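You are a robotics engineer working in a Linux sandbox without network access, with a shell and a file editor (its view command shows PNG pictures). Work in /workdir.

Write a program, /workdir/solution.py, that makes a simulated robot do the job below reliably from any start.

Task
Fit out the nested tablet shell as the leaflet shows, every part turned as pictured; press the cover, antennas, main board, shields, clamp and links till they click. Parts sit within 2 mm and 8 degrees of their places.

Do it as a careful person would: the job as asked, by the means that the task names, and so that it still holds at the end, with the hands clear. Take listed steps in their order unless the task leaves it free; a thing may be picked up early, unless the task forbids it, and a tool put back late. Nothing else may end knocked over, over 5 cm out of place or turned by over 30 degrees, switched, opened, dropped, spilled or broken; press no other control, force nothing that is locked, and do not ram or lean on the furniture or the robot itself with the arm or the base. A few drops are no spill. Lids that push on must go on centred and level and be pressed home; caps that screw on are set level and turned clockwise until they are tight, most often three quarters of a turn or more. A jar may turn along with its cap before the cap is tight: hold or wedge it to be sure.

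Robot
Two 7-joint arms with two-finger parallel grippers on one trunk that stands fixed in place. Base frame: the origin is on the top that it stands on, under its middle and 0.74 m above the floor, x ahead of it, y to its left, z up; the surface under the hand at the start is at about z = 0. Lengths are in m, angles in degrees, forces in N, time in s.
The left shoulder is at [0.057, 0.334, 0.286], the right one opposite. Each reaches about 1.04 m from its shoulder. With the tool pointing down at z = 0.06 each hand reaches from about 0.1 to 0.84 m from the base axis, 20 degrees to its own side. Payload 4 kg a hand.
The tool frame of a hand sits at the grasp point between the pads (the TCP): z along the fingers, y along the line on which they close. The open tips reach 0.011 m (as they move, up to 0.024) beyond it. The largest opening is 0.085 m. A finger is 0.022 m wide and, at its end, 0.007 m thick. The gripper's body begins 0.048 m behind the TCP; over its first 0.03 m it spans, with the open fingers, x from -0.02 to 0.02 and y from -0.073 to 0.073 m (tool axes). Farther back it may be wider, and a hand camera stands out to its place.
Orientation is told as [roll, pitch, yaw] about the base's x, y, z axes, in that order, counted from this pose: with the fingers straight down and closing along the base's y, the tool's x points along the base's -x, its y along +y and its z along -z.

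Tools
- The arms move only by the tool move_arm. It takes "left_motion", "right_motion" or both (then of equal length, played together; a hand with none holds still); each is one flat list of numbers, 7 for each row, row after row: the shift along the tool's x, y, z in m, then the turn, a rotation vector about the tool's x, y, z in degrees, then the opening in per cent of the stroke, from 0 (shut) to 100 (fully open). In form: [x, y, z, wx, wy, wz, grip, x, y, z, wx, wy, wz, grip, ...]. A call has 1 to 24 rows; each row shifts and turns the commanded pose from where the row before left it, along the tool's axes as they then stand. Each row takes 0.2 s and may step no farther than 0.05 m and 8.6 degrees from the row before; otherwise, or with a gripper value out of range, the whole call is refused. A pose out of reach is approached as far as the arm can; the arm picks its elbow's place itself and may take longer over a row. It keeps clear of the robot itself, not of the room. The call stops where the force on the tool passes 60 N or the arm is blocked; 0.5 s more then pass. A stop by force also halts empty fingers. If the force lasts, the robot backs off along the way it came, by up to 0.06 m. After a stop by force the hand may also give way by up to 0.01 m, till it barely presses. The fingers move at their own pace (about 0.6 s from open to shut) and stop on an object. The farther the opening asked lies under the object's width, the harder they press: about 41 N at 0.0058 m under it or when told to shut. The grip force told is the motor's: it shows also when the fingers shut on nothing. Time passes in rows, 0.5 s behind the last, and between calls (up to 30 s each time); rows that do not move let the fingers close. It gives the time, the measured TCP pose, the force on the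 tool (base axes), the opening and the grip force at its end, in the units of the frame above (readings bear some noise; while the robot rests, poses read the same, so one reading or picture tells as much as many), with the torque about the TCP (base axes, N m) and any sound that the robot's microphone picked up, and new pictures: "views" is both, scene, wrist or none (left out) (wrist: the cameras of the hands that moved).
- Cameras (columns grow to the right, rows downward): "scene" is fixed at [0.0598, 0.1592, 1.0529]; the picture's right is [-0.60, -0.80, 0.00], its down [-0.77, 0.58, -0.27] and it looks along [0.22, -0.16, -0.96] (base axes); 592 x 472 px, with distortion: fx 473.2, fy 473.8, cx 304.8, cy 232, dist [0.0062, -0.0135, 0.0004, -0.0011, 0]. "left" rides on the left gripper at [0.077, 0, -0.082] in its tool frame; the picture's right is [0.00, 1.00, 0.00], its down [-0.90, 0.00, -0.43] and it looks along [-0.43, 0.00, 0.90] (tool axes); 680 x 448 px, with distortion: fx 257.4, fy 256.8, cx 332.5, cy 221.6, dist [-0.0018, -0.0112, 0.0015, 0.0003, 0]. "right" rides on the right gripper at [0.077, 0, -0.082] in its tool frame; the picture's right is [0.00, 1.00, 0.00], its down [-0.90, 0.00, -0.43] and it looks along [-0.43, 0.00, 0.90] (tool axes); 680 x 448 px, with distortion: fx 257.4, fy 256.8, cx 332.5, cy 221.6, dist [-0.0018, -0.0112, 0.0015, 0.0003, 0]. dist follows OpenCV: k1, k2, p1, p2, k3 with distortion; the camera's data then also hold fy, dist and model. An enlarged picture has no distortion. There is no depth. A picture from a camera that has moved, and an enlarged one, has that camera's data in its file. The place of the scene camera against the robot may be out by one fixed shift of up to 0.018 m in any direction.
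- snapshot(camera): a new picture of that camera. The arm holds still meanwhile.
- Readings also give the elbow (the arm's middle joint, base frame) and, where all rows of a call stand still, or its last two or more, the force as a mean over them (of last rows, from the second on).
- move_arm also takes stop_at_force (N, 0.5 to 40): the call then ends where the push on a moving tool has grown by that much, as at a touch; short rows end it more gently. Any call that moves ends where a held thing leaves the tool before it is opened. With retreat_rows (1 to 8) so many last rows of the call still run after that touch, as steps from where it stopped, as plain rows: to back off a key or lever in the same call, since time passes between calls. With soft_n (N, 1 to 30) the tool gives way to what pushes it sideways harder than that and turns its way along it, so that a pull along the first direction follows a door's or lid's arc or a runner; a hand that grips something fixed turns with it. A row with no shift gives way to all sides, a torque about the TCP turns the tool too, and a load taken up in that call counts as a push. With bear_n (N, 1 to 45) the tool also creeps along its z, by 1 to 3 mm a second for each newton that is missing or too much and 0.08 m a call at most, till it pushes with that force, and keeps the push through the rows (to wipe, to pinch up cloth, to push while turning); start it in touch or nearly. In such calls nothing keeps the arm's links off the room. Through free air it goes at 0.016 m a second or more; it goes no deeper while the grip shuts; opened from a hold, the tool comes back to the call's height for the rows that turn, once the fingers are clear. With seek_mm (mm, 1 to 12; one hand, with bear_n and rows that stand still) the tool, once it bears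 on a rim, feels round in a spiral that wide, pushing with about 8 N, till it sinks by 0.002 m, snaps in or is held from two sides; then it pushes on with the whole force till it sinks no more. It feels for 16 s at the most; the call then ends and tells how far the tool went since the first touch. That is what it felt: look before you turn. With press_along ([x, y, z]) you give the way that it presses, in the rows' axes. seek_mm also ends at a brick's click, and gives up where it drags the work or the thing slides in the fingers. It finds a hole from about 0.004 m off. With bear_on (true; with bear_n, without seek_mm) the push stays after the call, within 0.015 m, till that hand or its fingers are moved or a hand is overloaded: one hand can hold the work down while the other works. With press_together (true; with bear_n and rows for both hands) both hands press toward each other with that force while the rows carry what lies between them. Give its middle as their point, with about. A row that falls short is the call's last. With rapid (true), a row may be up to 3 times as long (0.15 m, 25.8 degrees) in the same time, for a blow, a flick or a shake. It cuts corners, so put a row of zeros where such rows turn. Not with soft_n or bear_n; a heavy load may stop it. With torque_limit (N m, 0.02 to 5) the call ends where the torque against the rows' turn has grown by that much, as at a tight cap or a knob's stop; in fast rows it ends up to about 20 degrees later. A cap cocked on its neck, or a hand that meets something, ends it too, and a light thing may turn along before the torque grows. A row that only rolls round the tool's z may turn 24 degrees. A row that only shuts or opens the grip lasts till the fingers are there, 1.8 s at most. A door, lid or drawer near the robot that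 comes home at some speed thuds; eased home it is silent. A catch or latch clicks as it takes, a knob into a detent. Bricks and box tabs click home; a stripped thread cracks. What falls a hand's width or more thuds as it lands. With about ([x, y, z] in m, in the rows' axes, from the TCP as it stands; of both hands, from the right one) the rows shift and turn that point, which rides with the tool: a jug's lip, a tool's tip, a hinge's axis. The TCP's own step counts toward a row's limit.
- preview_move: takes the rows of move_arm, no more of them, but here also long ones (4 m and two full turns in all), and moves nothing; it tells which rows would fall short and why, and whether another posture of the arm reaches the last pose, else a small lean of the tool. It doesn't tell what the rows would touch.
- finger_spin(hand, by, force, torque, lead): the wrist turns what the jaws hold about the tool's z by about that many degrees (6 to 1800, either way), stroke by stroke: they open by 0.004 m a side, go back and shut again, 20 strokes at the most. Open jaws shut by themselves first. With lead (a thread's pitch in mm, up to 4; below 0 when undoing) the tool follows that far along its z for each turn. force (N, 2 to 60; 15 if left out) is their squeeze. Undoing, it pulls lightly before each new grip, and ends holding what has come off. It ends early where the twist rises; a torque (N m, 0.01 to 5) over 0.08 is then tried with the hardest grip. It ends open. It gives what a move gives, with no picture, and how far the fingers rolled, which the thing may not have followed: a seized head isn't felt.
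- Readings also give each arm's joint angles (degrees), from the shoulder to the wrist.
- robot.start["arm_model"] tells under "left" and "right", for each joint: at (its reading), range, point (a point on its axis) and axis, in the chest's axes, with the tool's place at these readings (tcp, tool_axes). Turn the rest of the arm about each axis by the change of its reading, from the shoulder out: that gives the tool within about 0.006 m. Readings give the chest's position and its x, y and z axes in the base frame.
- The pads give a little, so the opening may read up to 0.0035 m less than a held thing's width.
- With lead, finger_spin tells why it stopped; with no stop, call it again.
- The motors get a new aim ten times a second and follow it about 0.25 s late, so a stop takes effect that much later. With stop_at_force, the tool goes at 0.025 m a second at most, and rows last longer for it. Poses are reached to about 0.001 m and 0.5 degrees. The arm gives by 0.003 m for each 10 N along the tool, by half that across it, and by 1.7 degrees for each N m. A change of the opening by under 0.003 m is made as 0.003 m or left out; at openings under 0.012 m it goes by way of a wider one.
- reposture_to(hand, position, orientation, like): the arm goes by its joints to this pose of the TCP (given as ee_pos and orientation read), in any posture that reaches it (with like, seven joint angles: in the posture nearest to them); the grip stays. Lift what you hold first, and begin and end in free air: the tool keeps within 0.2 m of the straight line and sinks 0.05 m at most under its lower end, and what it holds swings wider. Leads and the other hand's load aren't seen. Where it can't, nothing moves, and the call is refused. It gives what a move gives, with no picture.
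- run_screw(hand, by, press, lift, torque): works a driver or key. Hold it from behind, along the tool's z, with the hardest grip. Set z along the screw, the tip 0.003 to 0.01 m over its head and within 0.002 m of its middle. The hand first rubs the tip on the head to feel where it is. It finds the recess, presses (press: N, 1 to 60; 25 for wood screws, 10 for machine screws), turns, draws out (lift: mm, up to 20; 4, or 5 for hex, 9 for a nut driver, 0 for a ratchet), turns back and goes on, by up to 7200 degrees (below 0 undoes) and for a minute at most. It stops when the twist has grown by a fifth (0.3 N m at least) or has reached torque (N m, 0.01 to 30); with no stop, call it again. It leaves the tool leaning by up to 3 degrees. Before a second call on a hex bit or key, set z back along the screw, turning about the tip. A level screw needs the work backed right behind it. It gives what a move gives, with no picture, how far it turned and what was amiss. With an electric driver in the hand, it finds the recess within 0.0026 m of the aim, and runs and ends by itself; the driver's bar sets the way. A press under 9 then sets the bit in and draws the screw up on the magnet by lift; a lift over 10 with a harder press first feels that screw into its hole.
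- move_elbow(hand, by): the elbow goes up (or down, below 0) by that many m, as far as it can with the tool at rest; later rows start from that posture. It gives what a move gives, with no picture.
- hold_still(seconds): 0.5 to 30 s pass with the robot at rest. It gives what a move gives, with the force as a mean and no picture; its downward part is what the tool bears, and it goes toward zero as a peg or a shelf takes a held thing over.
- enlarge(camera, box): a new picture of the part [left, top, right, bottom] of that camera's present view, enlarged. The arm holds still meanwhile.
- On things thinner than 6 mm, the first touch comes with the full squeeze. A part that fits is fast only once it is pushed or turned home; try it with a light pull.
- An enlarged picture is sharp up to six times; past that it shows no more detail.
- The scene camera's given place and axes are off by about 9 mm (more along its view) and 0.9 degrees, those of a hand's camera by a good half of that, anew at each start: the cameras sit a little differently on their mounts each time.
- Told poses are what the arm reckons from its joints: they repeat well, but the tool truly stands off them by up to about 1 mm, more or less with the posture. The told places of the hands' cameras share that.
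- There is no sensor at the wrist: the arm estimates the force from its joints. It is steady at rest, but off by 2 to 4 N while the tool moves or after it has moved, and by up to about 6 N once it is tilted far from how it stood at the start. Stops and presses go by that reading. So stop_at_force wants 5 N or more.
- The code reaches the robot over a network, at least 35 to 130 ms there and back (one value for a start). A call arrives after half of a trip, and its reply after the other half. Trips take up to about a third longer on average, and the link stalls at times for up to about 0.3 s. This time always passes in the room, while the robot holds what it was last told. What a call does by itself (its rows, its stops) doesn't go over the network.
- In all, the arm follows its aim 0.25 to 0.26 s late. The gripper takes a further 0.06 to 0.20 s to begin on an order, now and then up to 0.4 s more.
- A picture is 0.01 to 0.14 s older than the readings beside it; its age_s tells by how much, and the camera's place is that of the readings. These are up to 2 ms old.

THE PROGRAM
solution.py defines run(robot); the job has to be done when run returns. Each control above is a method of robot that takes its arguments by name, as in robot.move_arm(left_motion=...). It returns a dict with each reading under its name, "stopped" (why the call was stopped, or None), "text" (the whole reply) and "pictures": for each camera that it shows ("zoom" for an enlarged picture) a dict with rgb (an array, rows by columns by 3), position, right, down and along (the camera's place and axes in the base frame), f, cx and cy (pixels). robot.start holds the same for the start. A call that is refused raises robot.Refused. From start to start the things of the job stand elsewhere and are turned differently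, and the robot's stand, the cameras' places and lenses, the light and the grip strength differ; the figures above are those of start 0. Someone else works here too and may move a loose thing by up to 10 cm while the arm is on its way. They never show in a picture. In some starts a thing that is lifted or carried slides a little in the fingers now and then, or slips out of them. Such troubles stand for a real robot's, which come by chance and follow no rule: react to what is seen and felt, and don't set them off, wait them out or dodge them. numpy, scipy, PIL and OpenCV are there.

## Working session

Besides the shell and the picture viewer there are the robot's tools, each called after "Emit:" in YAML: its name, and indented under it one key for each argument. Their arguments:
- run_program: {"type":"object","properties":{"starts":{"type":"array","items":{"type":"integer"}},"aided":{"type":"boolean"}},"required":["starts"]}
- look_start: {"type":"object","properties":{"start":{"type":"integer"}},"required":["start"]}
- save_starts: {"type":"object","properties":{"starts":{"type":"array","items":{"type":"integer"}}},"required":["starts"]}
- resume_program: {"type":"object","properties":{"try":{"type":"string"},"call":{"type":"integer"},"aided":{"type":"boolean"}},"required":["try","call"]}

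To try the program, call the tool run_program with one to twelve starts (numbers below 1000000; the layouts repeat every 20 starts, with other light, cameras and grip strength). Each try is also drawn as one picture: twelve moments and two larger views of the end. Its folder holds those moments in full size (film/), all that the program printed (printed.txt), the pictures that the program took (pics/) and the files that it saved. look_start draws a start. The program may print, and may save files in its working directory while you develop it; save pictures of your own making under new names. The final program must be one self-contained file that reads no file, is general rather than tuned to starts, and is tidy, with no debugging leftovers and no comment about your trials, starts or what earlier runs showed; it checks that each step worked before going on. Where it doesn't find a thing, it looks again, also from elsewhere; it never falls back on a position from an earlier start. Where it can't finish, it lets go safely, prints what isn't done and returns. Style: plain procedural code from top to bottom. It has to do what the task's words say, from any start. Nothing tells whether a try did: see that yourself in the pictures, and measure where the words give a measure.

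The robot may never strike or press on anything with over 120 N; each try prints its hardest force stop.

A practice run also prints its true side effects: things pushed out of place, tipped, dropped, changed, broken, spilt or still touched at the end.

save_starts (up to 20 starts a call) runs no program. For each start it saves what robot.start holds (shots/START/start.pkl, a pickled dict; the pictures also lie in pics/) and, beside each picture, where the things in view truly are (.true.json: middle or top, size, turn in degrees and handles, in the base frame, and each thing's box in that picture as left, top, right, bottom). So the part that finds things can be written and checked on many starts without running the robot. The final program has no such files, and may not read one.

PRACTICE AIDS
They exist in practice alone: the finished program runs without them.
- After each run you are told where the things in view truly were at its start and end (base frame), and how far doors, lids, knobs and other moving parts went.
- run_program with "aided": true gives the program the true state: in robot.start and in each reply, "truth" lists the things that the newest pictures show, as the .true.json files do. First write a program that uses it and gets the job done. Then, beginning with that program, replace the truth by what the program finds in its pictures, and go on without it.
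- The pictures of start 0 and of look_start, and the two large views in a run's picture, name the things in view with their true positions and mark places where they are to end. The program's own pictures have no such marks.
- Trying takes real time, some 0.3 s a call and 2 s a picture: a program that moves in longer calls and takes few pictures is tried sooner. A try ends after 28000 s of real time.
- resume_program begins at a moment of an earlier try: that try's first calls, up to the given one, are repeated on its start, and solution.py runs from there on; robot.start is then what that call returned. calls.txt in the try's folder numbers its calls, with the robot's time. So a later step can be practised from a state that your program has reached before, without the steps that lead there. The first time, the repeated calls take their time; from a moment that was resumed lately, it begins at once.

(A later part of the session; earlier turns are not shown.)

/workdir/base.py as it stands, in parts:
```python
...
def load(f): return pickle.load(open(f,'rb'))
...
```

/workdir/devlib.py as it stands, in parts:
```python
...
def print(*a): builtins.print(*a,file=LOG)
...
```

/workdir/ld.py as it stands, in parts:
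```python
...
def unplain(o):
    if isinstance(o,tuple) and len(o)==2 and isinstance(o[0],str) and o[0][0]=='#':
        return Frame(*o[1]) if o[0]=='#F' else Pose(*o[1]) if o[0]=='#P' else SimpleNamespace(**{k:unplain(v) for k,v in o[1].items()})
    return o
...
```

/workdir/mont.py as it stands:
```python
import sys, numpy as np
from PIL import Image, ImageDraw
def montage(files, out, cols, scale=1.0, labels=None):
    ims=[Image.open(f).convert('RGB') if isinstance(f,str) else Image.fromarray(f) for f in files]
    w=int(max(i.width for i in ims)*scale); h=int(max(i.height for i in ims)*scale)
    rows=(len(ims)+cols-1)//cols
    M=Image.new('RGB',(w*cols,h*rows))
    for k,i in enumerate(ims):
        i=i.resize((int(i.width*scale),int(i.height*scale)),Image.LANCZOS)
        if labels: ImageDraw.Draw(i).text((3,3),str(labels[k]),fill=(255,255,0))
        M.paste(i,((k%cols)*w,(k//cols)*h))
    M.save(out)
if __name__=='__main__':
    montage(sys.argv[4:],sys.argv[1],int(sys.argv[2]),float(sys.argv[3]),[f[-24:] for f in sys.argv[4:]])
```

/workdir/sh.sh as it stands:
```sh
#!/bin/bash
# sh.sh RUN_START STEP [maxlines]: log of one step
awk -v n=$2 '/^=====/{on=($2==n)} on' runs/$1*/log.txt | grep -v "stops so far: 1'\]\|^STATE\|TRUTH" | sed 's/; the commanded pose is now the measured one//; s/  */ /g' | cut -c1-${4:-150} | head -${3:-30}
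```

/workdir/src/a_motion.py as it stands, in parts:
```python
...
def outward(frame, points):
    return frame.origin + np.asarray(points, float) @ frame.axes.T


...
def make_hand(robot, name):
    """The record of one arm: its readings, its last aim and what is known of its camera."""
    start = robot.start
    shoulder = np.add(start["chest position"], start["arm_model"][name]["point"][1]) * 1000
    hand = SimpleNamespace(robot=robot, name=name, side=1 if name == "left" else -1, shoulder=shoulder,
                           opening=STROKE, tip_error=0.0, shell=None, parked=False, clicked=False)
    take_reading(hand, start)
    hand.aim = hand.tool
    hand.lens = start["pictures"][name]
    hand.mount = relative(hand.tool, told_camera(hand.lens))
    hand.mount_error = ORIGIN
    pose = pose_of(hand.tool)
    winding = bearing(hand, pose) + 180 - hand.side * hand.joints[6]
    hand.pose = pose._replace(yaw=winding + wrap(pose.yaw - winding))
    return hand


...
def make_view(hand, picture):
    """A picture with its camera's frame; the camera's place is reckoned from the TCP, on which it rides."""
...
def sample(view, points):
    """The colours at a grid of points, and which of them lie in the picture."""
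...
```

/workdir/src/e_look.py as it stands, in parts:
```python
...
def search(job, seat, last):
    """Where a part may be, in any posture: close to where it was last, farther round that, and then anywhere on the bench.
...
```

Emit:
run_program:
  starts: [160]

```text
start 160: the program ran to its end; ended at 1540 s after 1405 calls; force stops 0; side effects: none; picture: runs/050_start160/film.png
truly, at the start (base frame, m): kitted charging board middle [0.401, -0.368, 0.015], turned 74.0 degrees; vibration motor middle [0.255, -0.193, 0.016], turned -106.0 degrees; headphone jack middle [0.237, -0.254, 0.016], turned 166.0 degrees; volume key block middle [0.261, -0.342, 0.016], turned -20.0 degrees; rear camera middle [0.266, 0.265, 0.016], turned -59.0 degrees; front camera middle [0.231, 0.342, 0.016], turned -73.0 degrees; battery cell middle [0.366, -0.22, 0.015], turned -104.0 degrees; speaker box middle [0.308, -0.177, 0.016], turned -103.0 degrees; battery cell middle [0.33, -0.339, 0.015], turned -108.0 degrees; speaker box middle [0.293, -0.235, 0.016], turned -14.0 degrees; port cover middle [0.273, -0.29, 0.015], turned -109.0 degrees; ribbon clamp middle [0.258, 0.396, 0.016], turned -69.0 degrees; main board middle [0.394, 0.314, 0.015], turned -63.0 degrees; large shield middle [0.39, 0.396, 0.012], turned 25.0 degrees; small shield middle [0.361, 0.457, 0.012], turned -68.0 degrees; antenna middle [0.317, 0.274, 0.016], turned -62.0 degrees
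truly, at the end (base frame, m): kitted charging board middle [0.32, -0.072, 0.015], turned 90.0 degrees; vibration motor middle [0.258, -0.017, 0.016], turned -119.0 degrees; headphone jack middle [0.383, -0.017, 0.016], turned -91.0 degrees; volume key block middle [0.383, 0.047, 0.016], turned -90.0 degrees; rear camera middle [0.378, 0.127, 0.017], turned -90.0 degrees; front camera middle [0.261, 0.126, 0.017], turned -90.0 degrees; battery cell middle [0.288, 0.011, 0.016], turned -90.0 degrees; speaker box middle [0.372, -0.059, 0.016], turned -90.0 degrees; battery cell middle [0.351, 0.011, 0.016], turned -90.0 degrees; speaker box middle [0.267, -0.059, 0.016], turned -90.0 degrees; port cover middle [0.32, -0.078, 0.018], turned -90.0 degrees; ribbon clamp middle [0.32, 0.067, 0.017], turned -90.0 degrees; main board middle [0.32, 0.103, 0.017], turned -90.0 degrees; large shield middle [0.344, 0.106, 0.019], turned 91.0 degrees; small shield middle [0.298, 0.106, 0.019], turned -90.0 degrees; antenna middle [0.261, 0.092, 0.016], turned -90.0 degrees
the right hand did not get through (stopped in row 14 (right hand): the held thing left the tool; the commanded pose is now the measured one); trying again
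the fingers did not close on the charging board; trying again
the left hand did not get through (stopped in row 16 (left hand): the held thing left the tool; the commanded pose is now the measured one); trying again
All parts are fitted.
```

View /workdir/runs/050_start160/film.png

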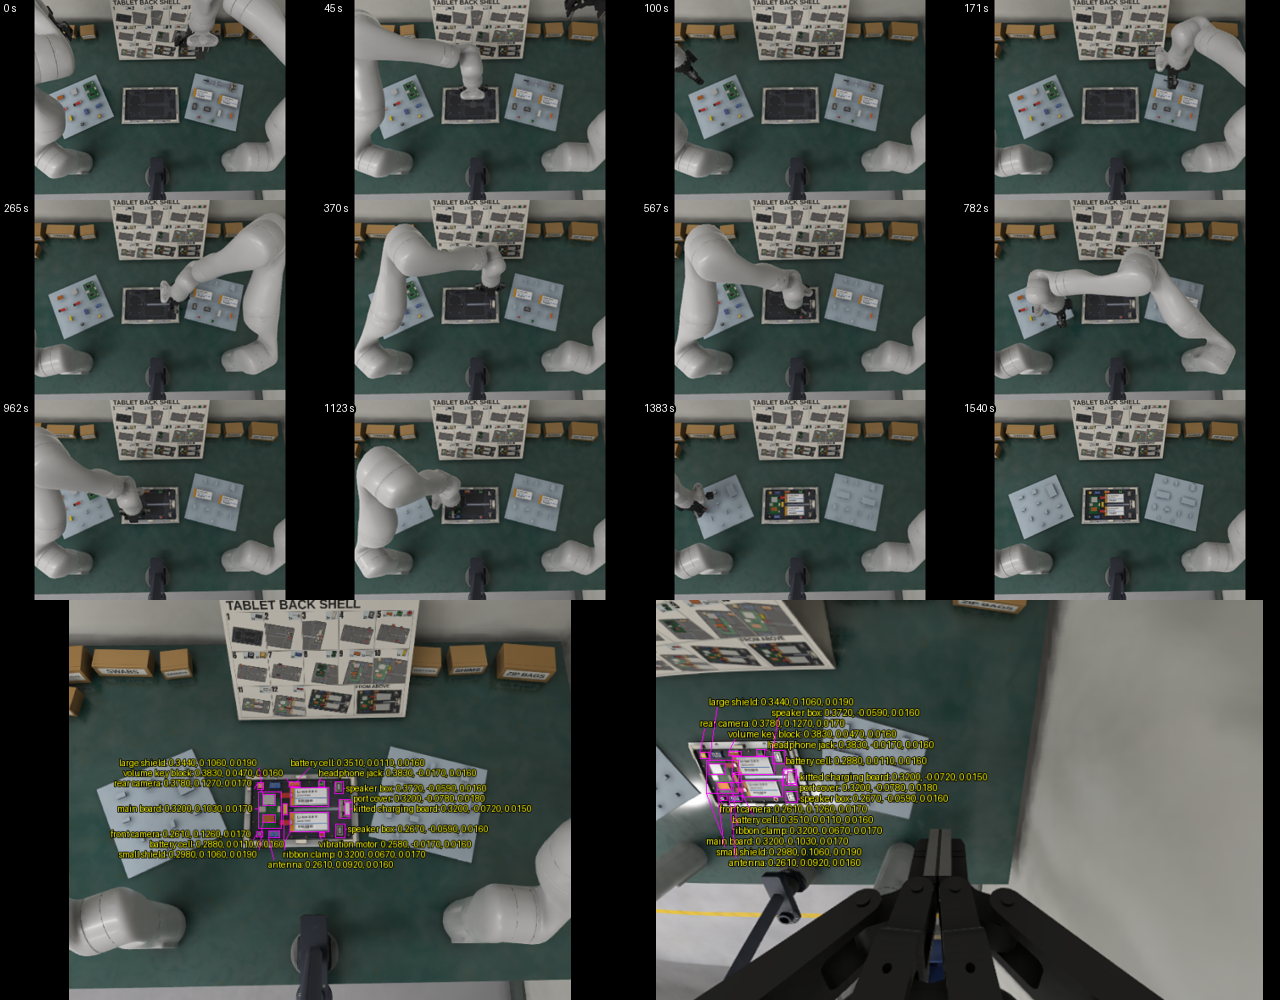

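```bash
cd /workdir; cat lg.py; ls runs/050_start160
```

```text
import sys,glob,re
for a in sys.argv[1:]:
  for f in sorted(glob.glob('runs/%s*/log.txt'%a)):
    out=[]; cur=None; cannot=0; elbow=0
    for l in open(f):
        l=l.rstrip()
        if l.startswith('====='): cur=[l.split()[1]+':']; out.append(cur); continue
        if cur is None: cur=['pre:']; out.append(cur)
        t=None
        if l.startswith('  carry'): w=l.split(); t=w[1][0]+(w[4] if w[4]!='0' else '')
        elif l.startswith('  HOME'): t='ok'
        elif l.startswith('   CANNOT'): cannot+=1
        elif l.startswith('   elbow'): elbow+=1
        elif l.startswith('   ##'):
            m=re.search(r"(stopped in row \d+ \(\w+ hand\): [^;'\"]*|REFUSED.*|heard: (?!snap)[^']*)",l)
            if m and 'preview' not in l: t='[%s %s]'%(l.split()[1],re.sub(r'stopped in row \d+ \((\w)\w+ hand\): the ',r'\1 ',m.group(1))[:45])
        elif l.startswith(('   ','STATE','  INSEAT','All parts')): pass
        else:
            t=re.sub(r'; (looking elsewhere|trying again)','',l.strip()); t=re.sub(r'the (charging board|port cover|speaker|motor|headphone jack|volume keys|\w+ camera|antenna|main board|\w+ shield|ribbon clamp|battery \w+) ?','',t)
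            t='<'+re.sub(r'\s+',' ',t).replace('no hand can take from there','nohand').replace('the fingers ','').replace('is not there','notthere')[:60]+'>'
        if t:
            if cur[-1].split('*')[0]==t and len(t)>5: cur[-1]=t+'*%d'%(int((cur[-1].split('*')+['1'])[1])+1)
            else: cur.append(t)
    s=[]
    for c in out:
        if c==['pre:']: continue
        s.append(c[0]+c[1] if len(c)==3 and c[2]=='ok' else '\n   '+' '.join(c)[:420]+'\n  ')
    print('##',f.split('/')[1],'cannot',cannot,'elbow',elbow,' '.join(s).replace('\n   \n   ','\n   ')[:9000])
calls.txt
film
film.png
pics
printed.txt
solution.py
```

```bash
cd /workdir && ./sh.sh 048_start141 11 90 170
```

```text
===== 11 main board
 exam#55 l sup 0.91/1 [-270.8 60.6] z 13.0 yaw 9 tilt 0.0 moved 1.5 | true [-0.2 -0.2 0. ] tilt 0 yaw -81.0
 carry left grip 270 0 [-0. -0. -1.2] drop 2.5 d 276
 conf#56 sup 0.80 [ 0.05 -0.18]
 nudged 2 [-0.28 -0.16 -0.09] F [0.9 1.5 3.7]
 push [ 0.32 0.24 -0.69] F [ 0. -0.3 2.9]
 open 45.0 gap 50.0 sq 21.8 F [0.1 0.9 1.1] t=1629.5
 turned by -7
DEV DROP at 0.50; trying again
 over#43 left at -122 15 z 114
 exam#57 l sup 0.91/1 [-163.6 25.4] z 0.0 yaw 5 tilt 0.0 moved 0.1 | true [-0.4 0.1 0. ] tilt 0 yaw -85.0
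 DRAG [ -8. -48.] 0
 nudged 1 [-0.19 -0.04 -0.4 ] F [ 1. -0.5 1.1]
 hover right lean 0
 push [ 0.01 -0.14 2. ] F [ 1.1 -1.3 3.9]
 push [ 0.96 -0.28 1.5 ] F [ 3.2 -2.3 4.4]
 exam#58 r sup 0.85/20 [-169. -13.] z 0.0 yaw -0 tilt 0.0 moved 10.2 | true [-0.9 -0.6 0. ] tilt 0 yaw -90.0
 carry right grip 90 0 [0. 0. 0.3] drop 1.0 d 617
 conf#59 sup 0.85 [ 0.14 -0.36]
 nudged 1 [0.46 0.07 0.61] F [ 1.3 -2.4 0.5]
 push [0.46 0.37 2.91] F [-0.5 -3.7 4.1]
the fingers do not get down beside the main board; trying again
 over#44 right at -169 -13 z 114
 exam#60 r sup 0.90/1 [-169.6 -13.5] z 0.0 yaw -0 tilt 0.0 moved 0.5 | true [-0.4 -1.2 0. ] tilt 0 yaw -90.0
 carry right grip 270 0 [0. 0. 0.3] drop 1.0 d 617
 conf#61 sup 0.88 [-0.02 0.19]
 nudged 1 [ 0.12 -0.27 0.21] F [ 1.6 -0.4 -0.8]
 push [0.12 0.33 3.21] F [-0.5 -3.1 4.8]
the fingers do not get down beside the main board; trying again
 over#45 right at -170 -13 z 114
 exam#62 r sup 0.87/1 [-169.1 -13.1] z 0.0 yaw -0 tilt 0.0 moved 0.2 | true [-0.8 -0.7 0. ] tilt 0 yaw -90.0
 carry right grip 90 0 [0. 0. 0.3] drop 1.0 d 617
 conf#63 sup 0.85 [ 0.07 -0.29]
 nudged 1 [-0.35 -0.02 -0.19] F [2.1 0.8 0.4]
 push [0.15 0.38 3.01] F [ 0.9 -2.4 5.7]
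the fingers do not get down beside the main board; trying again
 over#46 right at -169 -13 z 114
 exam#64 r sup 0.91/1 [-169.5 -13.2] z 0.0 yaw -0 tilt 0.0 moved 0.2 | true [-0.7 -1.1 0. ] tilt 0 yaw -90.0
 DRAG [-2. 8.] 0
 nudged 1 [ 0.06 0.11 -0.1 ] F [-0.1 -1.1 -1.1]
 hover right lean 0
 push [-0.04 0.21 1.9 ] F [ 1.2 -3.1 4.7]
 push [0.05 0.04 0.2 ] F [ 0.2 -1.2 2.8]
 exam#65 r sup 0.90/1 [-171. -6.] z 0.0 yaw 2 tilt 0.0 moved 0.7 | true [-0.9 -0.5 0. ] tilt 0 yaw -88.0
 carry right grip 270 0 [0. 0. 0.3] drop 1.0 d 621
 conf#66 sup 0.90 [0.29 0.21]
 nudged 1 [0.09 0.32 0.41] F [ 1. -0.6 0.1]
 push [-0.11 0.62 2.91] F [-1. -4.7 4.6]
the fingers do not get down beside the main board; trying again
 over#47 right at -171 -6 z 114
 exam#67 r sup 0.84/73 [-170.5 -5.7] z 0.0 yaw 2 tilt 0.0 moved 0.3 | true [-1.3 -0.1 0. ] tilt 0 yaw -88.0
 carry right grip 90 0 [0. 0. 0.3] drop 1.0 d 621
 conf#68 sup 0.84 [ 0.13 -0.25]
 nudged 1 [ 0.07 -0.21 -0.29] F [ 1.1 -1.5 0.8]
 push [0.27 0.49 2.81] F [ 0.4 -2.9 6.2]
the fingers do not get down beside the main board; trying again
 over#48 right at -171 -6 z 114
 exam#69 r sup 0.91/1 [-170.8 -6. ] z 0.0 yaw 2 tilt 0.0 moved 0.2 | true [-1. -0.4 0. ] tilt 0 yaw -88.0
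 carry right grip 270 0 [0. 0. 0.3] drop 1.0 d 621
 conf#70 sup 0.87 [0.08 0.01]
 nudged 1 [-0.06 0.05 0.51] F [ 0.7 -1.9 -0.4]
 push [-0.16 0.75 2.91] F [ 0.7 -2.5 4.9]
the fingers do not get down beside the main board; trying again
 over#49 right at -172 -6 z 114
 exam#71 r sup 0.87/1 [-170.5 -5.6] z 0.0 yaw 2 tilt 0.0 moved 0.3 | true [-1.3 -0. -0. ] tilt 0 yaw -88.0
 DRAG [-2. 8.] 0
 nudged 2 [ 0.01 -0.59 0.3 ] F [-0.5 0.5 0. ]
 hover right lean 0
 push [-0.19 0.71 2. ] F [ 0.4 -1.3 4.5]
 push [-0.22 -0.75 0.1 ] F [ 0.1 -2.9 1.4]
 exam#72 r sup 0.86/1 [-172. 1.4] z 0.0 yaw 3 tilt 0.0 moved 0.8 | true [-0.4 -0.6 0. ] tilt 0 yaw -87.0
 carry right grip 90 0 [0. 0. 0.3] drop 1.0 d 624
 conf#73 sup 0.82 [ 0.24 -0.32]
 nudged 1 [0.4 0.43 0.11] F [-2.1 -0.7 -0.5]
 push [-0.4 0.13 2.71] F [-1.2 -2.2 2.7]
the fingers do not get down beside the main board; trying again
 over#50 right at -172 1 z 114
 exam#74 r sup 0.89/1 [-172.4 1.1] z 0.0 yaw 3 tilt 0.0 moved 0.5 | true [ 0. -1. 0.] tilt 0 yaw -87.0
 carry right grip 270 0 [0. 0. 0.3] drop 1.0 d 625
 conf#75 sup 0.86 [ 0.09 -0.06]
 nudged 1 [-0.07 0.47 -0.39] F [ 0.4 -0.7 -1.4]
 push [0.23 0.07 2.91] F [ 0.2 -0.9 2.7]
the fingers do not get down beside the main board; trying again
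 over#51 right at -172 1 z 114
 exam#76 r sup 0.91/1 [-172.4 1.2] z 0.0 yaw 3 tilt 0.0 moved 0.4 | true [-0.1 -0.9 0. ] tilt 0 yaw -87.0
 carry right grip 270 0 [0. 0. 0.3] drop 1.0 d 625
 conf#77 sup 0.87 [-0.03 -0.05]
 nudged 1 [ 0.34 -0.26 0.21] F [-0.2 -1.2 0.5]
 push [0.14 0.44 2.81] F [ 0. -2.4 4.8]
the fingers do not get down beside the main board; trying again
```

```bash
cd /workdir && python3 mont.py v/t1.jpg 2 0.8 runs/048_start141/rec060.jpg runs/048_start141/rec061.jpg runs/048_start141/rec073.jpg runs/048_start141/rec075.jpg; python3 - <<'E'
import pickle,numpy as np
d=pickle.load(open('/workdir/runs/048_start141/j11.pkl','rb'))
for m in d['mats']: print(m[0],np.degrees(np.arctan2(m[1][1,0],m[1][0,0])))
E
```

```text
[-338.     6.    -8.5] -173.0
[308.   34.   -8.5] -18.0
```

View /workdir/v/t1.jpg

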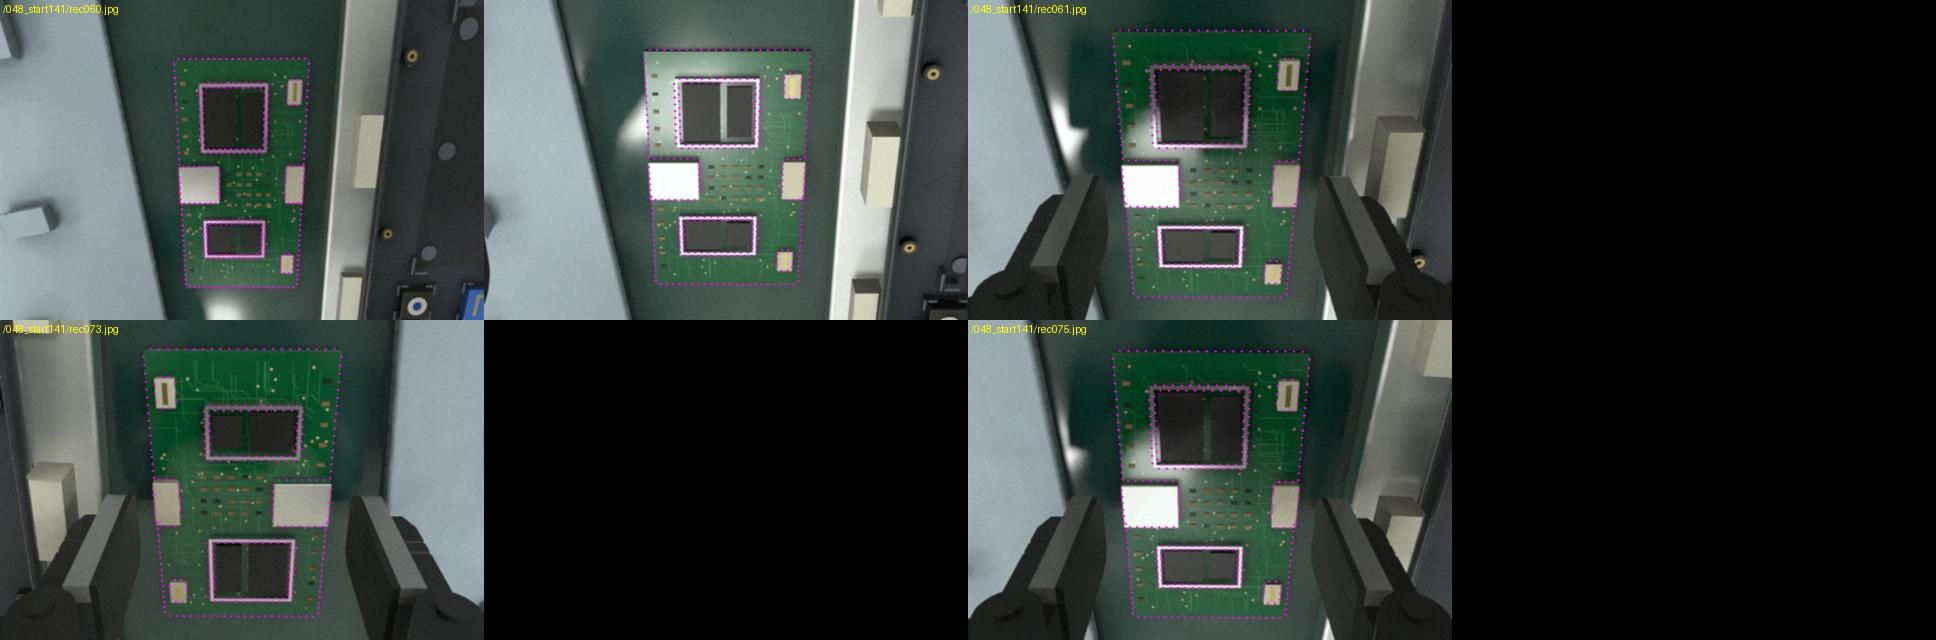

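```bash
cd /workdir && cat ld.py | head -30; cat > s42.py <<'E'
from ld import *
d=pickle.load(open('runs/048_start141/rec073.pkl','rb')); v=unplain(d['views'][0])
st=pickle.load(open('runs/048_start141/j11.pkl','rb'))
ims=[]
for x in (11,):
    y=np.arange(15,70,0.1); z=np.arange(25,-35,-0.1)
    P=np.stack(np.broadcast_arrays(x,y[None,:],z[:,None]),-1).astype(float)
    c,i=sample(v,outward(v.tool,P)); im=np.clip(c*2.2,0,255).astype(np.uint8)
    for t in range(20,70,10): cv2.putText(im,str(t),(int((t-15)*10),15),0,0.4,(255,255,0)); cv2.line(im,(int((t-15)*10),0),(int((t-15)*10),600),(90,90,0))
    for t in range(-30,25,10): cv2.putText(im,str(t),(0,int((25-t)*10)),0,0.4,(255,255,0)); cv2.line(im,(0,int((25-t)*10)),(550,int((25-t)*10)),(90,90,0))
    ims.append(im)
import json
j=json.load(open('start0/pics/000_left.json')); print(j.keys())
S=pickle.load(open('shots/0/start.pkl','rb'))
h=make_hand(SimpleNamespace(start=S),'left'); w=make_view(h,S['pictures']['left'])
y=np.arange(30,85,0.1); z=np.arange(15,-45,-0.1)
P=np.stack(np.broadcast_arrays(11,y[None,:],z[:,None]),-1).astype(float)
c,i=sample(w,outward(w.tool,P)); im=np.clip(c*2.2,0,255).astype(np.uint8)
for t in range(30,85,10): cv2.putText(im,str(t),(int((t-30)*10),15),0,0.4,(255,255,0)); cv2.line(im,(int((t-30)*10),0),(int((t-30)*10),600),(90,90,0))
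for t in range(-40,15,10): cv2.putText(im,str(t),(0,int((15-t)*10)),0,0.4,(255,255,0)); cv2.line(im,(0,int((15-t)*10)),(550,int((15-t)*10)),(90,90,0))
ims.append(im)
cv2.imwrite('v/t1.jpg',np.hstack(ims)[...,::-1])
E
python3 s42.py
```

```text
import glob,pickle,sys,time
for f in sorted(glob.glob('src/*.py')): exec(open(f).read())
np.set_printoptions(precision=2,suppress=True,linewidth=200)
KINDS={s.kind.name:s.kind for s in SEATS}
def unplain(o):
    if isinstance(o,tuple) and len(o)==2 and isinstance(o[0],str) and o[0][0]=='#':
        return Frame(*o[1]) if o[0]=='#F' else Pose(*o[1]) if o[0]=='#P' else SimpleNamespace(**{k:unplain(v) for k,v in o[1].items()})
    return o
def fits(run): return [(n,unplain(v),g,F,s) for n,v,g,F,s in pickle.load(open(glob.glob('runs/%s*/fits.pkl'%run)[0],'rb'))]
def overlay(v,kind,F,col=(255,0,255)):
    im=v.image.copy()
    p,n,d=edges_of(kind); eye=inward(F,v.camera.origin)
    p=p-np.outer(d*(np.sum((eye-p)*n,-1)>0),UP)
    for q in project(v,outward(F,p)): cv2.circle(im,(int(round(q[0]*8)),int(round(q[1]*8))),8,col,-1,cv2.LINE_AA,3)
    return im
def load_job(name):
    d=pickle.load(open('runs/'+name,'rb')); hands=[unplain(h) for h in d['hands']]
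    return SimpleNamespace(hands=hands,fitted=[SEATS[n] for n in d['fitted']],failed=[],mats=[Frame(*m) for m in d.get('mats',[])],stands={SEATS[n]:Frame(*f) for n,f in d.get('stands',{}).items()})
dict_keys(['position', 'right', 'down', 'along', 'f', 'cx', 'cy', 'fy', 'dist', 'model', 'age_s'])
```

View /workdir/v/t1.jpg

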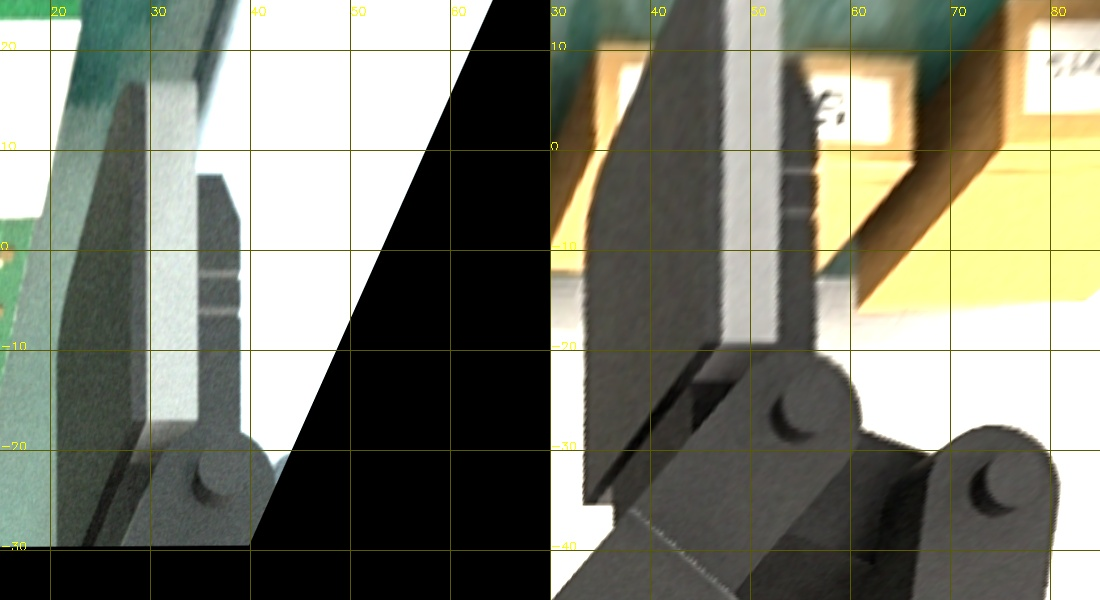

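```bash
cd /workdir; ./sh.sh 048_start143 11 400 150 | grep -v "nudged\|conf#\|over#" | head -70
```

```text
===== 11 main board
 exam#71 l sup 0.92/1 [-242.9 -38.5] z 13.0 yaw -16 tilt 0.0 moved 1.9 | true [ 0.1 -0.6 0. ] tilt 0 yaw -106.0
 carry left grip 270 0 [-0. -0. -1.2] drop 2.5 d 358
 push [-0.39 0.08 -0.29] F [-0.1 0.3 -1.3]
 open 45.0 gap 50.0 sq 22.1 F [ 0.3 0.8 -0.6] t=3400.0
 turned by 14
DEV DROP at 0.67; trying again
 exam#73 l sup 0.91/22 [-143.4 -11.2] z 11.6 yaw 1 tilt 28.2 moved 0.9 | true [ 0.2 -0.3 0.6] tilt 28 yaw -89.0
 DRAG [-29. 98.] 0
 hover left lean 0
 push [ 0.49 0.1 -0.1 ] F [ 1.8 -1.5 0. ]
 push [ 0.39 0.2 -0.1 ] F [ 2.2 -1.4 0.1]
 push [0.49 0. 0.1 ] F [ 2.3 -1.3 1.3]
 push [ 0.29 -0.1 1.1 ] F [ 3.3 -0.5 2.7]
 push [ 0.19 -0.1 2. ] F [ 2.2 -0.1 5. ]
 push [1.21 0.3 0. ] F [ 0.6 -0.8 0.7]
 exam#74 l sup -0.12/59 NONE [-169.3 81.2] z -36.1 yaw 95 tilt 25.7 moved 5.9 | true [-57.6 -19.5 47.3] tilt 27 yaw -80.0
the main board is not there; looking elsewhere
 exam#75 l sup 0.91/16 [-149.9 23.4] z 11.7 yaw 10 tilt 27.7 moved 1.0 | true [ 0.7 -0.1 -0.5] tilt 27 yaw -80.0
 DRAG [-16. 34.] 0
 hover left lean 0
 push [0.42 0.32 1.5 ] F [1.2 0. 3.7]
 push [-0.33 -0.44 0. ] F [-1. -1.1 1.2]
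 exam#76 l sup 0.20/59 NONE [-172.6 52.2] z 10.8 yaw -83 tilt 40.8 moved 8.7 | true [-20.4 -19. 0.7] tilt 26 yaw -81.0
the main board is not there; looking elsewhere
 exam#77 l sup 0.95/11 [-153.1 33.5] z 10.9 yaw 9 tilt 26.0 moved 1.8 | true [-0.4 -0.2 0.3] tilt 26 yaw -81.0
 DRAG [-11. 8.] 0
 hover left lean 0
 push [ 0.03 -0.65 1.4 ] F [ 0.6 -2.1 5.3]
 push [ 0.03 -0.65 2.4 ] F [ 0.6 -2.2 5.2]
 push [0.76 0.26 0.5 ] F [ 1.2 -0.9 0.4]
 exam#78 l sup 0.86/3 [-153.2 35.5] z 5.8 yaw 2 tilt 12.6 moved 12.6 | true [0.5 0.1 0.3] tilt 13 yaw -88.0
 DRAG [-0. 14.] 0
 hover left lean 0
 push [-0.09 0.11 2. ] F [0.7 0.6 4.8]
 push [ 0.28 -0.04 0.4 ] F [ 0.4 -0.5 0.6]
 exam#79 l sup 0.92/17 [-153.9 50.1] z 5.3 yaw 2 tilt 12.1 moved 0.9 | true [-0.1 0.3 0.8] tilt 12 yaw -88.0
 DRAG [-1. 25.] 0
 hover left lean 0
 push [ 0.22 -0.21 2.2 ] F [0.8 1.5 6.9]
 push [-0.12 0.21 0.2 ] F [-0.3 0.2 0.5]
 exam#80 l sup 0.96/5 [-156.5 76.3] z 5.2 yaw 2 tilt 11.4 moved 1.8 | true [-0.3 -0.5 0.8] tilt 12 yaw -88.0
 DRAG [-3. 66.] 0
 hover left lean 0
 push [0.11 0.81 2.3 ] F [-0.3 2.9 7.3]
 push [-0.15 0.79 0.1 ] F [-2.9 -0.8 0.3]
 exam#81 l sup 0.90/1 [-162. 142.9] z 0.0 yaw 3 tilt 0.0 moved 2.8 | true [ 0.1 -0. 0. ] tilt 0 yaw -87.0
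 DRAG [7. 4.] 0
no hand gets there; trying again
 exam#82 l sup 0.91/1 [-162. 142.9] z 0.0 yaw 3 tilt 0.0 moved 0.1 | true [ 0.1 -0. 0. ] tilt 0 yaw -87.0
 DRAG [2. 8.] 0
 hover left lean 0
 push [-0.49 -0.19 2.1 ] F [ 1.2 -0.5 4.9]
 push [-1.24 -0.25 1.6 ] F [-2.7 0.2 4.2]
 exam#83 l sup 0.89/2 [-161.8 143.4] z 0.0 yaw 3 tilt 0.0 moved 7.3 | true [0.6 0.2 0. ] tilt 0 yaw -87.0
 DRAG [-6. 5.] 0
no hand gets there; trying again
 exam#84 l sup 0.92/1 [-161.4 142.8] z 0.0 yaw 3 tilt 0.0 moved 0.9 | true [1.3 0.6 0. ] tilt 0 yaw -87.0
 DRAG [-8. -0.] 0
no hand gets there; trying again
 exam#85 l sup 0.92/1 [-161.4 142.8] z 0.0 yaw 3 tilt 0.0 moved 0.4 | true [1.2 0.6 0. ] tilt 0 yaw -87.0
 DRAG [-5. -6.] 0
no hand gets there; trying again
 GAVE UP the main board could not be fitted
```

```bash
cd /workdir && ./sh.sh 048_start155 15 600 150 | grep -v "nudged\|conf#\|over#" | head -90
```

```text
===== 15 battery cell
 exam#83 r sup 0.95/1 [386.1 4.9] z 13.0 yaw -14 tilt 0.0 moved 0.3 | true [0.3 0.8 0. ] tilt 0 yaw -104.0
 elbow reposture_to right [-51.6, 21.9, -55.7, 55.6, 19.4, 110.7, 5.0] -> [-20.9, 15.0, 0.0, 56.9, -0.1, 108.3, 21.0] t=1982 
 carry right grip 0 0 [0. 0. 0.3] drop 0.0 d 276
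 push [ 0.22 -0.52 -0.41] F [0.1 0.1 0.2]
 open 39.0 gap 44.0 sq 21.9 F [-0.5 -0.2 1.8] t=1991.7
 turned by 6
DEV DROP at 0.31; trying again
 exam#85 r sup 0.51/63 NONE [270.6 -5.6] z 9.6 yaw -11 tilt 5.8 moved 1.3 | true [1.2 0.3 3.4] tilt 20 yaw -101.0
the battery cell is not there; looking elsewhere
 exam#86 r sup 0.79/68 [265.3 33. ] z 13.0 yaw -10 tilt 0.0 moved 2.4 | true [-0.2 0.8 0. ] tilt 0 yaw -100.0
 carry right grip 0 0 [0. 0. 0.3] drop 0.0 d 318
 push [-0.45 -0.05 3.39] F [-1.9 0.7 8.9]
the fingers do not get down beside the battery cell; trying again
 exam#88 r sup 0.52/60 NONE [270.8 -4.1] z 12.6 yaw -11 tilt 12.1 moved 0.6 | true [0.3 0.5 0.4] tilt 20 yaw -101.0
the battery cell is not there; looking elsewhere
 exam#89 r sup 0.72/61 [265.5 33.4] z 13.0 yaw -10 tilt 0.0 moved 4.7 | true [0.4 1. 0. ] tilt 0 yaw -100.0
 carry right grip 180 0 [0. 0. 0.3] drop 0.0 d 318
 push [-0.55 0.45 3.09] F [-0.8 0.9 12. ]
the fingers do not get down beside the battery cell; trying again
 exam#91 r sup 0.53/66 NONE [271.1 -4.8] z 7.6 yaw -11 tilt 2.1 moved 1.1 | true [0.7 0.8 5.4] tilt 20 yaw -101.0
the battery cell is not there; looking elsewhere
 exam#92 l sup 0.72/74 [265.6 33.7] z 13.0 yaw -10 tilt 0.0 moved 4.8 | true [-0.4 0.2 0. ] tilt 0 yaw -100.0
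 carry left grip 0 0 [0. 0. 0.3] drop 0.0 d 644
 push [ 0.65 -0.47 4.49] F [0. 1.9 6.6]
the fingers do not get down beside the battery cell; trying again
 exam#94 l sup 0.34/59 NONE [271.4 -6.1] z 9.4 yaw -11 tilt 11.7 moved 1.6 | true [1. 0.5 2.7] tilt 20 yaw -101.0
the battery cell is not there; looking elsewhere
 exam#95 l sup 0.72/60 [266. 33.8] z 13.0 yaw -10 tilt 0.0 moved 2.6 | true [-0.5 0.5 0. ] tilt 0 yaw -100.0
 DRAG [7. 5.] 0
 hover left lean 0
 push [-0.18 0.04 2.4 ] F [0.3 1.1 3.5]
 push [0.15 0.64 2.4 ] F [0. 2.1 3.1]
 exam#96 r sup 0.89/1 [271.8 39.1] z 13.0 yaw -10 tilt 0.0 moved 1.0 | true [-0.3 1.3 0. ] tilt 0 yaw -100.0
 carry right grip 0 0 [0. 0. 0.3] drop 0.0 d 321
 push [-0.55 0.6 4.89] F [-3.5 3.1 12.9]
the fingers do not get down beside the battery cell; trying again
 exam#98 r sup 0.91/1 [272.4 40.5] z 13.0 yaw -10 tilt 0.0 moved 0.2 | true [0.3 0.8 0. ] tilt 0 yaw -100.0
 carry right grip 180 0 [0. 0. 0.3] drop 0.0 d 323
 push [0.29 0.15 2.29] F [-0.4 1. 6. ]
 open 39.0 gap 40.5 sq 4.6 F [-4.6 2.5 9.4] t=2315.4
the fingers did not close on the battery cell; trying again
 exam#100 l sup 0.86/2 [276.9 54.3] z 10.4 yaw -10 tilt 15.9 moved 1.9 | true [-0.6 0.3 0.6] tilt 15 yaw -100.0
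 carry left grip 0 0 [1. 0. 2.84] drop 0.0 SLANT 8 d 690
 push [ 0.18 0.22 -0.57] F [2.2 1.3 0.8]
 open 39.1 gap 44.0 sq 20.8 F [1.2 1.2 1.7] t=2364.3
 hold 102 0.5 sup0 0.63 sup 0.66 gap 44.0
 shell 3 [ 0.24 0.24 -0.07] 0.09
 ## 1639 move_arm t=2375 ['stopped in row 3 (left hand): the force on the tool passed its limit at 60 N (the readings are from after the stop)']
the left hand did not get through (stopped in row 3 (left hand): the force on the tool passed its limit at 60 N (the readings are from after the stop)
 exam#103 l sup 0.90/1 [18.5 34.3] z 16.0 yaw 0 tilt 0.0 moved 0.2 | true [ 0.4 -0.9 -1. ] tilt 4 yaw -90.0
 shell 7 [-0.49 -0.05 -0.11] -0.01
 OFFSEAT [-0. 3.39 2.64] 0.3 tilt 0.0
 DRAG [ 0. -3.] -0
 hover left lean 0
 push [ 0.42 -0.21 1.43] F [0.4 1.6 5.4]
 push [ 0.26 -0.19 0.23] F [2.8 1.4 0.6]
 exam#104 l sup 0.97/1 [18.7 30.9] z 13.0 yaw -0 tilt 0.0 moved 0.3 | true [-0.1 -0.7 1. ] tilt 0 yaw -90.0
 shell 7 [-0.67 -0.02 -0.02] -0.04
 INSEAT [ 0.35 -0.12 -0.44] 0.0 tilt 0.0
 hover left lean 0
 push [ 0.16 -0.39 2.5 ] F [0.2 1.7 6.1]
 HOME
```

```bash
cd /workdir && awk '$1>=1630 && $1<=1646' runs/048_start155/joints.txt; grep -n "^163[5-9]\|^164[0-2]" runs/048_start155/calls.txt | cut -c1-250; grep -n "60 N" runs/045_start137/log.txt runs/04[0-8]*/log.txt | cut -c1-140; python3 mont.py v/t1.jpg 2 0.8 runs/048_start155/rec085.jpg runs/048_start155/rec100.jpg runs/048_start155/rec101.jpg runs/048_start155/rec102.jpg
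```

```text
1630 left 0.38 -0.2477 0.0318 -7.8 -0.7 -99.3 53.7 68.6 -14.2 41.9 7.0 74.8 -142.2 0.2958 0.0179 0.4409
1631 left 0.3804 -0.2471 0.0608 -7.8 -0.7 -99.3 53.2 66.7 -15.8 40.9 8.2 77.8 -142.9 0.2952 0.0241 0.4541
1632 left 0.3765 -0.2466 0.0581 0.0 -0.1 -99.4 56.5 61.8 -12.5 51.6 11.8 67.5 -147.7 0.2692 0.0248 0.4859
1633 left 0.3525 0.01 0.0584 0.0 0.0 -89.7 39.4 37.4 -11.7 107.6 12.0 36.1 -148.7 0.2598 0.1729 0.621
1634 left 0.3518 0.011 0.0484 0.0 0.1 -89.7 39.8 38.5 -11.1 108.0 12.2 34.7 -148.9 0.2639 0.1669 0.6161
1639 left 0.3528 0.0097 0.0443 0.3 0.0 -89.0 40.3 38.9 -10.5 108.2 12.2 33.8 -149.7 0.2638 0.1641 0.614
1640 left 0.3522 0.0101 0.0651 0.2 0.0 -89.0 39.8 36.5 -11.1 107.5 11.2 36.9 -148.8 0.255 0.174 0.6249
1642 left 0.353 -0.0285 0.1139 -0.4 0.0 -89.3 42.4 34.5 -12.1 98.6 8.8 48.2 -149.0 0.2391 0.1739 0.634
1646 left 0.3555 -0.0432 0.11 0.1 0.2 -89.2 44.2 36.0 -11.4 96.3 9.1 48.7 -150.3 0.2401 0.1621 0.6272
1635:1635 2372.4 s hold_still
1636:1636 2372.5 s enlarge
1637:1637 2373.7 s hold_still
1638:1638 2373.7 s enlarge
1639:1639 2375.0 s move_arm
1640:1640 2376.2 s move_arm
1641:1641 2376.4 s preview_move
1642:1642 2377.8 s move_arm
runs/045_start137/log.txt:600:   ## 1530 move_arm t=1806 ['stopped in row 5 (right hand): the force on the tool passed its limit at 60 N (th
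runs/045_start137/log.txt:600:   ## 1530 move_arm t=1806 ['stopped in row 5 (right hand): the force on the tool passed its limit at 60 N (th
runs/048_start146/log.txt:546:   exam#98 r sup 0.47/60 NONE [305.7  20.5] z 8.1 yaw 27 tilt 2.8 moved 0.6 | true [-0.   1.2  3.9] tilt 20 ya
runs/048_start146/log.txt:583:   exam#106 r sup 0.48/60 NONE [305.9  20.3] z 10.2 yaw 27 tilt 5.8 moved 0.8 | true [-0.   1.4  1.9] tilt 20 
runs/048_start150/log.txt:510:   exam#81 l sup 0.55/60 NONE [321.6 -16.1] z 13.3 yaw 10 tilt 2.1 moved 1.0 | true [-0.7 -0.1 -1.3] tilt 19 y
runs/048_start155/log.txt:522:   exam#88 r sup 0.52/60 NONE [270.8  -4.1] z 12.6 yaw -11 tilt 12.1 moved 0.6 | true [0.3 0.5 0.4] tilt 20 ya
runs/048_start155/log.txt:571:   ## 1639 move_arm t=2375 ['stopped in row 3 (left hand): the force on the tool passed its limit at 60 N (the
runs/048_start155/log.txt:572:the left hand did not get through (stopped in row 3 (left hand): the force on the tool passed its limit at 60 
```

View /workdir/v/t1.jpg

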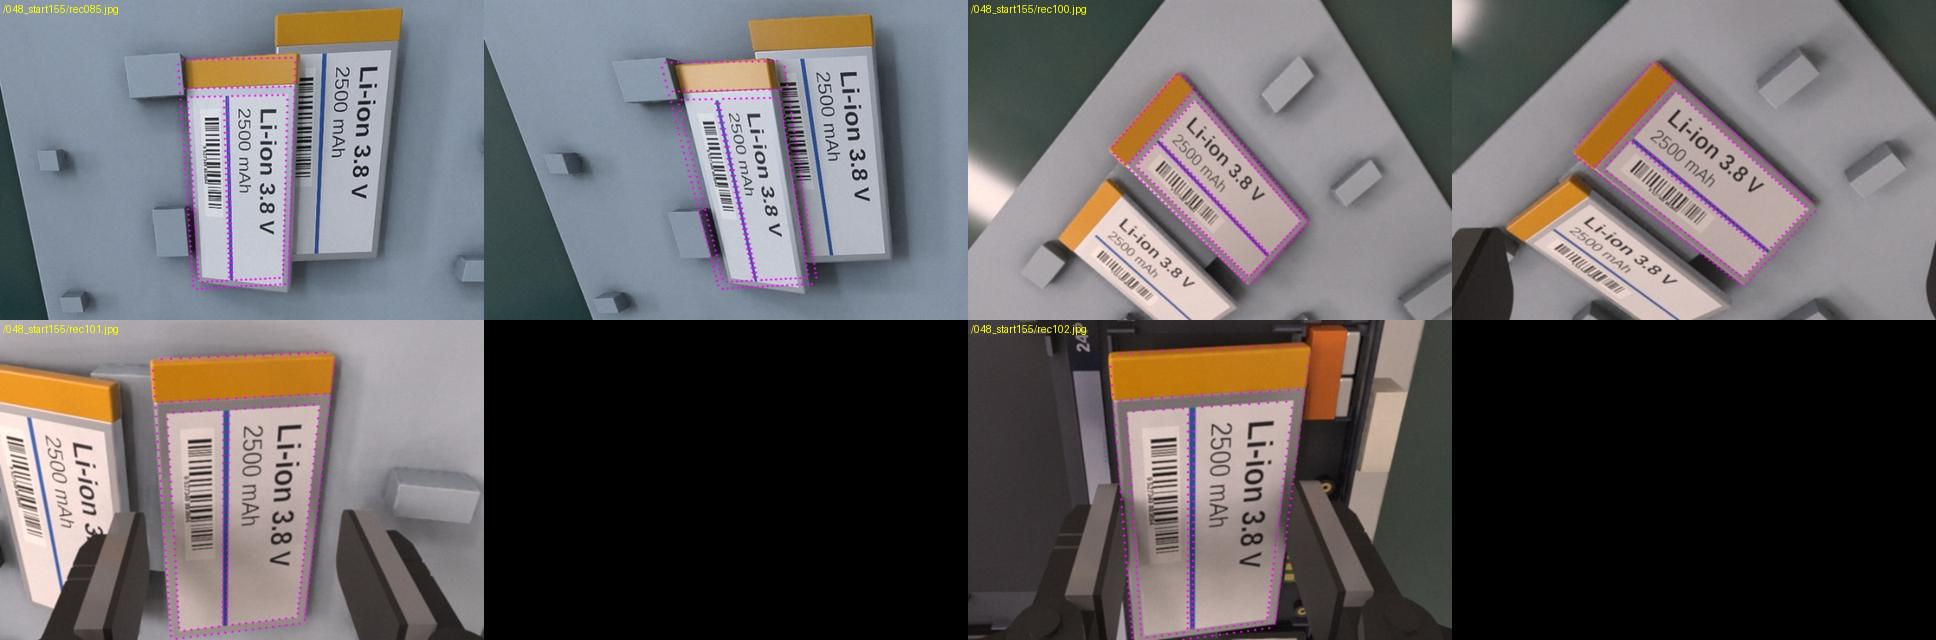

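```bash
cd /workdir && cat ds.py s41.py; grep -h "exam#.*NONE.*true" runs/04[0-8]*/log.txt | wc -l;  grep "exam#.*NONE.*true" runs/04[1-8]*/log.txt | python3 -c "
import sys,re
for l in sys.stdin:
    m=re.search(r'runs/(\S+)/log.txt:\s+exam#(\d+) . sup (\S+) .*moved (\S+) \| true \[(.*?)\] tilt (\S+)',l)
    d=[float(x) for x in m.group(5).split()]
    if max(abs(d[0]),abs(d[1]))<14: print(m.group(1),m.group(2),m.group(3),d,m.group(6))
" | head -70
```

```text
# labelled exam records of a run
from ld import *
import re
KN={'kitted charging board':CHARGING_BOARD,'vibration motor':MOTOR,'headphone jack':JACK,'volume key block':KEYS,'rear camera':REAR_CAMERA,'front camera':FRONT_CAMERA,'battery cell':CELL,'speaker box':SPEAKER,'port cover':COVER,'ribbon clamp':CLAMP,'main board':MAIN_BOARD,'large shield':LARGE_SHIELD,'small shield':SMALL_SHIELD,'antenna':ANTENNA,'battery link':LINK}
def exams(run):
    for f in sorted(glob.glob('runs/%s*/log.txt'%run)):
        d=f[:-7]
        for blk in open(f).read().split('===== ')[1:]:
            n=int(blk.split()[0]); blk=blk.split('RECHECK')[0]
            for m in re.finditer(r'exam#(\d+) \w sup (-?[\d.]+|-inf)',blk): yield d,n,int(m.group(1)),float(m.group(2))
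def load_exam(d,n,k):
    r=pickle.load(open(d+'rec%03d.pkl'%k,'rb')); views=[unplain(v) for v in r['views']]; guess=Frame(*r['guess']); shell=Frame(*r['shell'])
    T=[(np.array(t['centre'])*1000,t) for t in r['truth']]
    T=[(np.linalg.norm((c-guess.origin)[:2]),c,t) for c,t in T]
    t=min(T,key=lambda x:x[0],default=None)
    return SimpleNamespace(views=views,guess=guess,shell=shell,F=Frame(*r['F']),true=t,kind=SEATS[n].kind,seat=SEATS[n])
@lru_cache(maxsize=4)
def state(d,n):
    job=load_job(d[5:]+'j%02d.pkl'%n); return job,bench_relief(job,SEATS[n])
from ds import *
d='runs/045_start128/'
job,relief=state(d,15); job.relief=relief; job.slides=[]
for k in (72,74,77,80):
    e=load_exam(d,15,k); t=time.time()
    shape,F=recognise(e.views,e.kind,levelled(e.guess),e.shell,relief); P=relative(e.shell,F); t1=time.time()
    o=plan(job,e.seat,P)
    print(k,'tilt %.1f'%tilt_of(F),'%.1f %.1f s'%(t1-t,time.time()-t1),len(o))
    for c in o[:3]:
        print('   %.1f'%c.cost,c.hand.name,np.round(c.kind.size,1),np.round(c.kind.slant,1),c.grip,c.goal.origin,'z %.1f tilt %.1f'%(c.start.origin[2],tilt_of(c.start)))
    if o:
        c=o[0]; S=compose(e.shell,c.start); print('   support',[edge_support(v,c.kind,S).round(2) for v in e.views],[edge_support(v,e.kind,F).round(2) for v in e.views], relative(S,fit_part(e.views[1],c.kind,nudged(S,[1,1,0,0,0,1]),2.5,2)[0]).origin)
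129
042_start119 29 0.83/167 [1.7, 2.0, 15.0] 90
042_start119 40 0.79/181 [1.7, 0.6, 17.7] 90
042_start119 41 0.65/121 [-1.1, -3.5, 30.9] 90
043_start119 15 0.79/170 [2.7, -0.4, 16.3] 90
043_start119 16 0.63/123 [-1.0, -3.6, 31.9] 90
043_start119 92 0.64/126 [0.1, -0.6, 0.1] 0
043_start119 93 0.67/116 [0.4, -0.2, 0.3] 0
043_start119 97 0.66/114 [0.4, -0.2, 0.5] 0
044_start119 17 0.03/90 [-12.1, 10.5, 3.7] 180
048_start140 87 0.80/95 [-0.6, -0.3, 1.5] 180
048_start140 88 0.79/113 [-1.0, -0.1, 0.8] 180
048_start140 91 0.79/99 [-0.5, -0.4, 1.4] 180
048_start140 101 0.81/164 [0.6, 1.2, 2.8] 90
048_start140 102 0.82/140 [-4.4, 2.1, 3.0] 90
048_start140 103 0.86/175 [-1.1, 0.5, 4.1] 90
048_start140 105 0.78/159 [1.1, 0.7, 4.3] 90
048_start141 29 0.64/161 [-0.9, 0.6, 2.2] 90
048_start143 15 0.95/129 [0.3, -0.0, 2.7] 180
048_start143 90 0.82/102 [-0.5, 0.1, 0.3] 180
048_start146 98 0.47/60 [-0.0, 1.2, 3.9] 20
048_start146 99 0.55/62 [0.0, 0.5, 1.2] 20
048_start146 106 0.48/60 [-0.0, 1.4, 1.9] 20
048_start148 19 0.79/115 [0.8, 0.7, -0.9] 180
048_start148 20 0.79/119 [1.6, 0.5, -0.1] 180
048_start148 29 0.86/222 [-4.0, 3.7, 28.4] 0
048_start148 157 0.99/270 [0.7, 0.2, 0.2] 180
048_start148 158 0.99/245 [0.7, 0.2, -0.0] 180
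048_start148 159 0.95/229 [0.5, 0.9, -1.2] 180
048_start148 160 0.98/248 [0.8, 0.7, -0.4] 180
048_start150 81 0.55/60 [-0.7, -0.1, -1.3] 19
048_start155 67 0.82/93 [-0.5, -0.2, -0.2] 180
048_start155 74 0.83/89 [-0.9, 0.6, 0.4] 180
048_start155 85 0.51/63 [1.2, 0.3, 3.4] 20
048_start155 88 0.52/60 [0.3, 0.5, 0.4] 20
048_start155 91 0.53/66 [0.7, 0.8, 5.4] 20
048_start155 94 0.34/59 [1.0, 0.5, 2.7] 20
```

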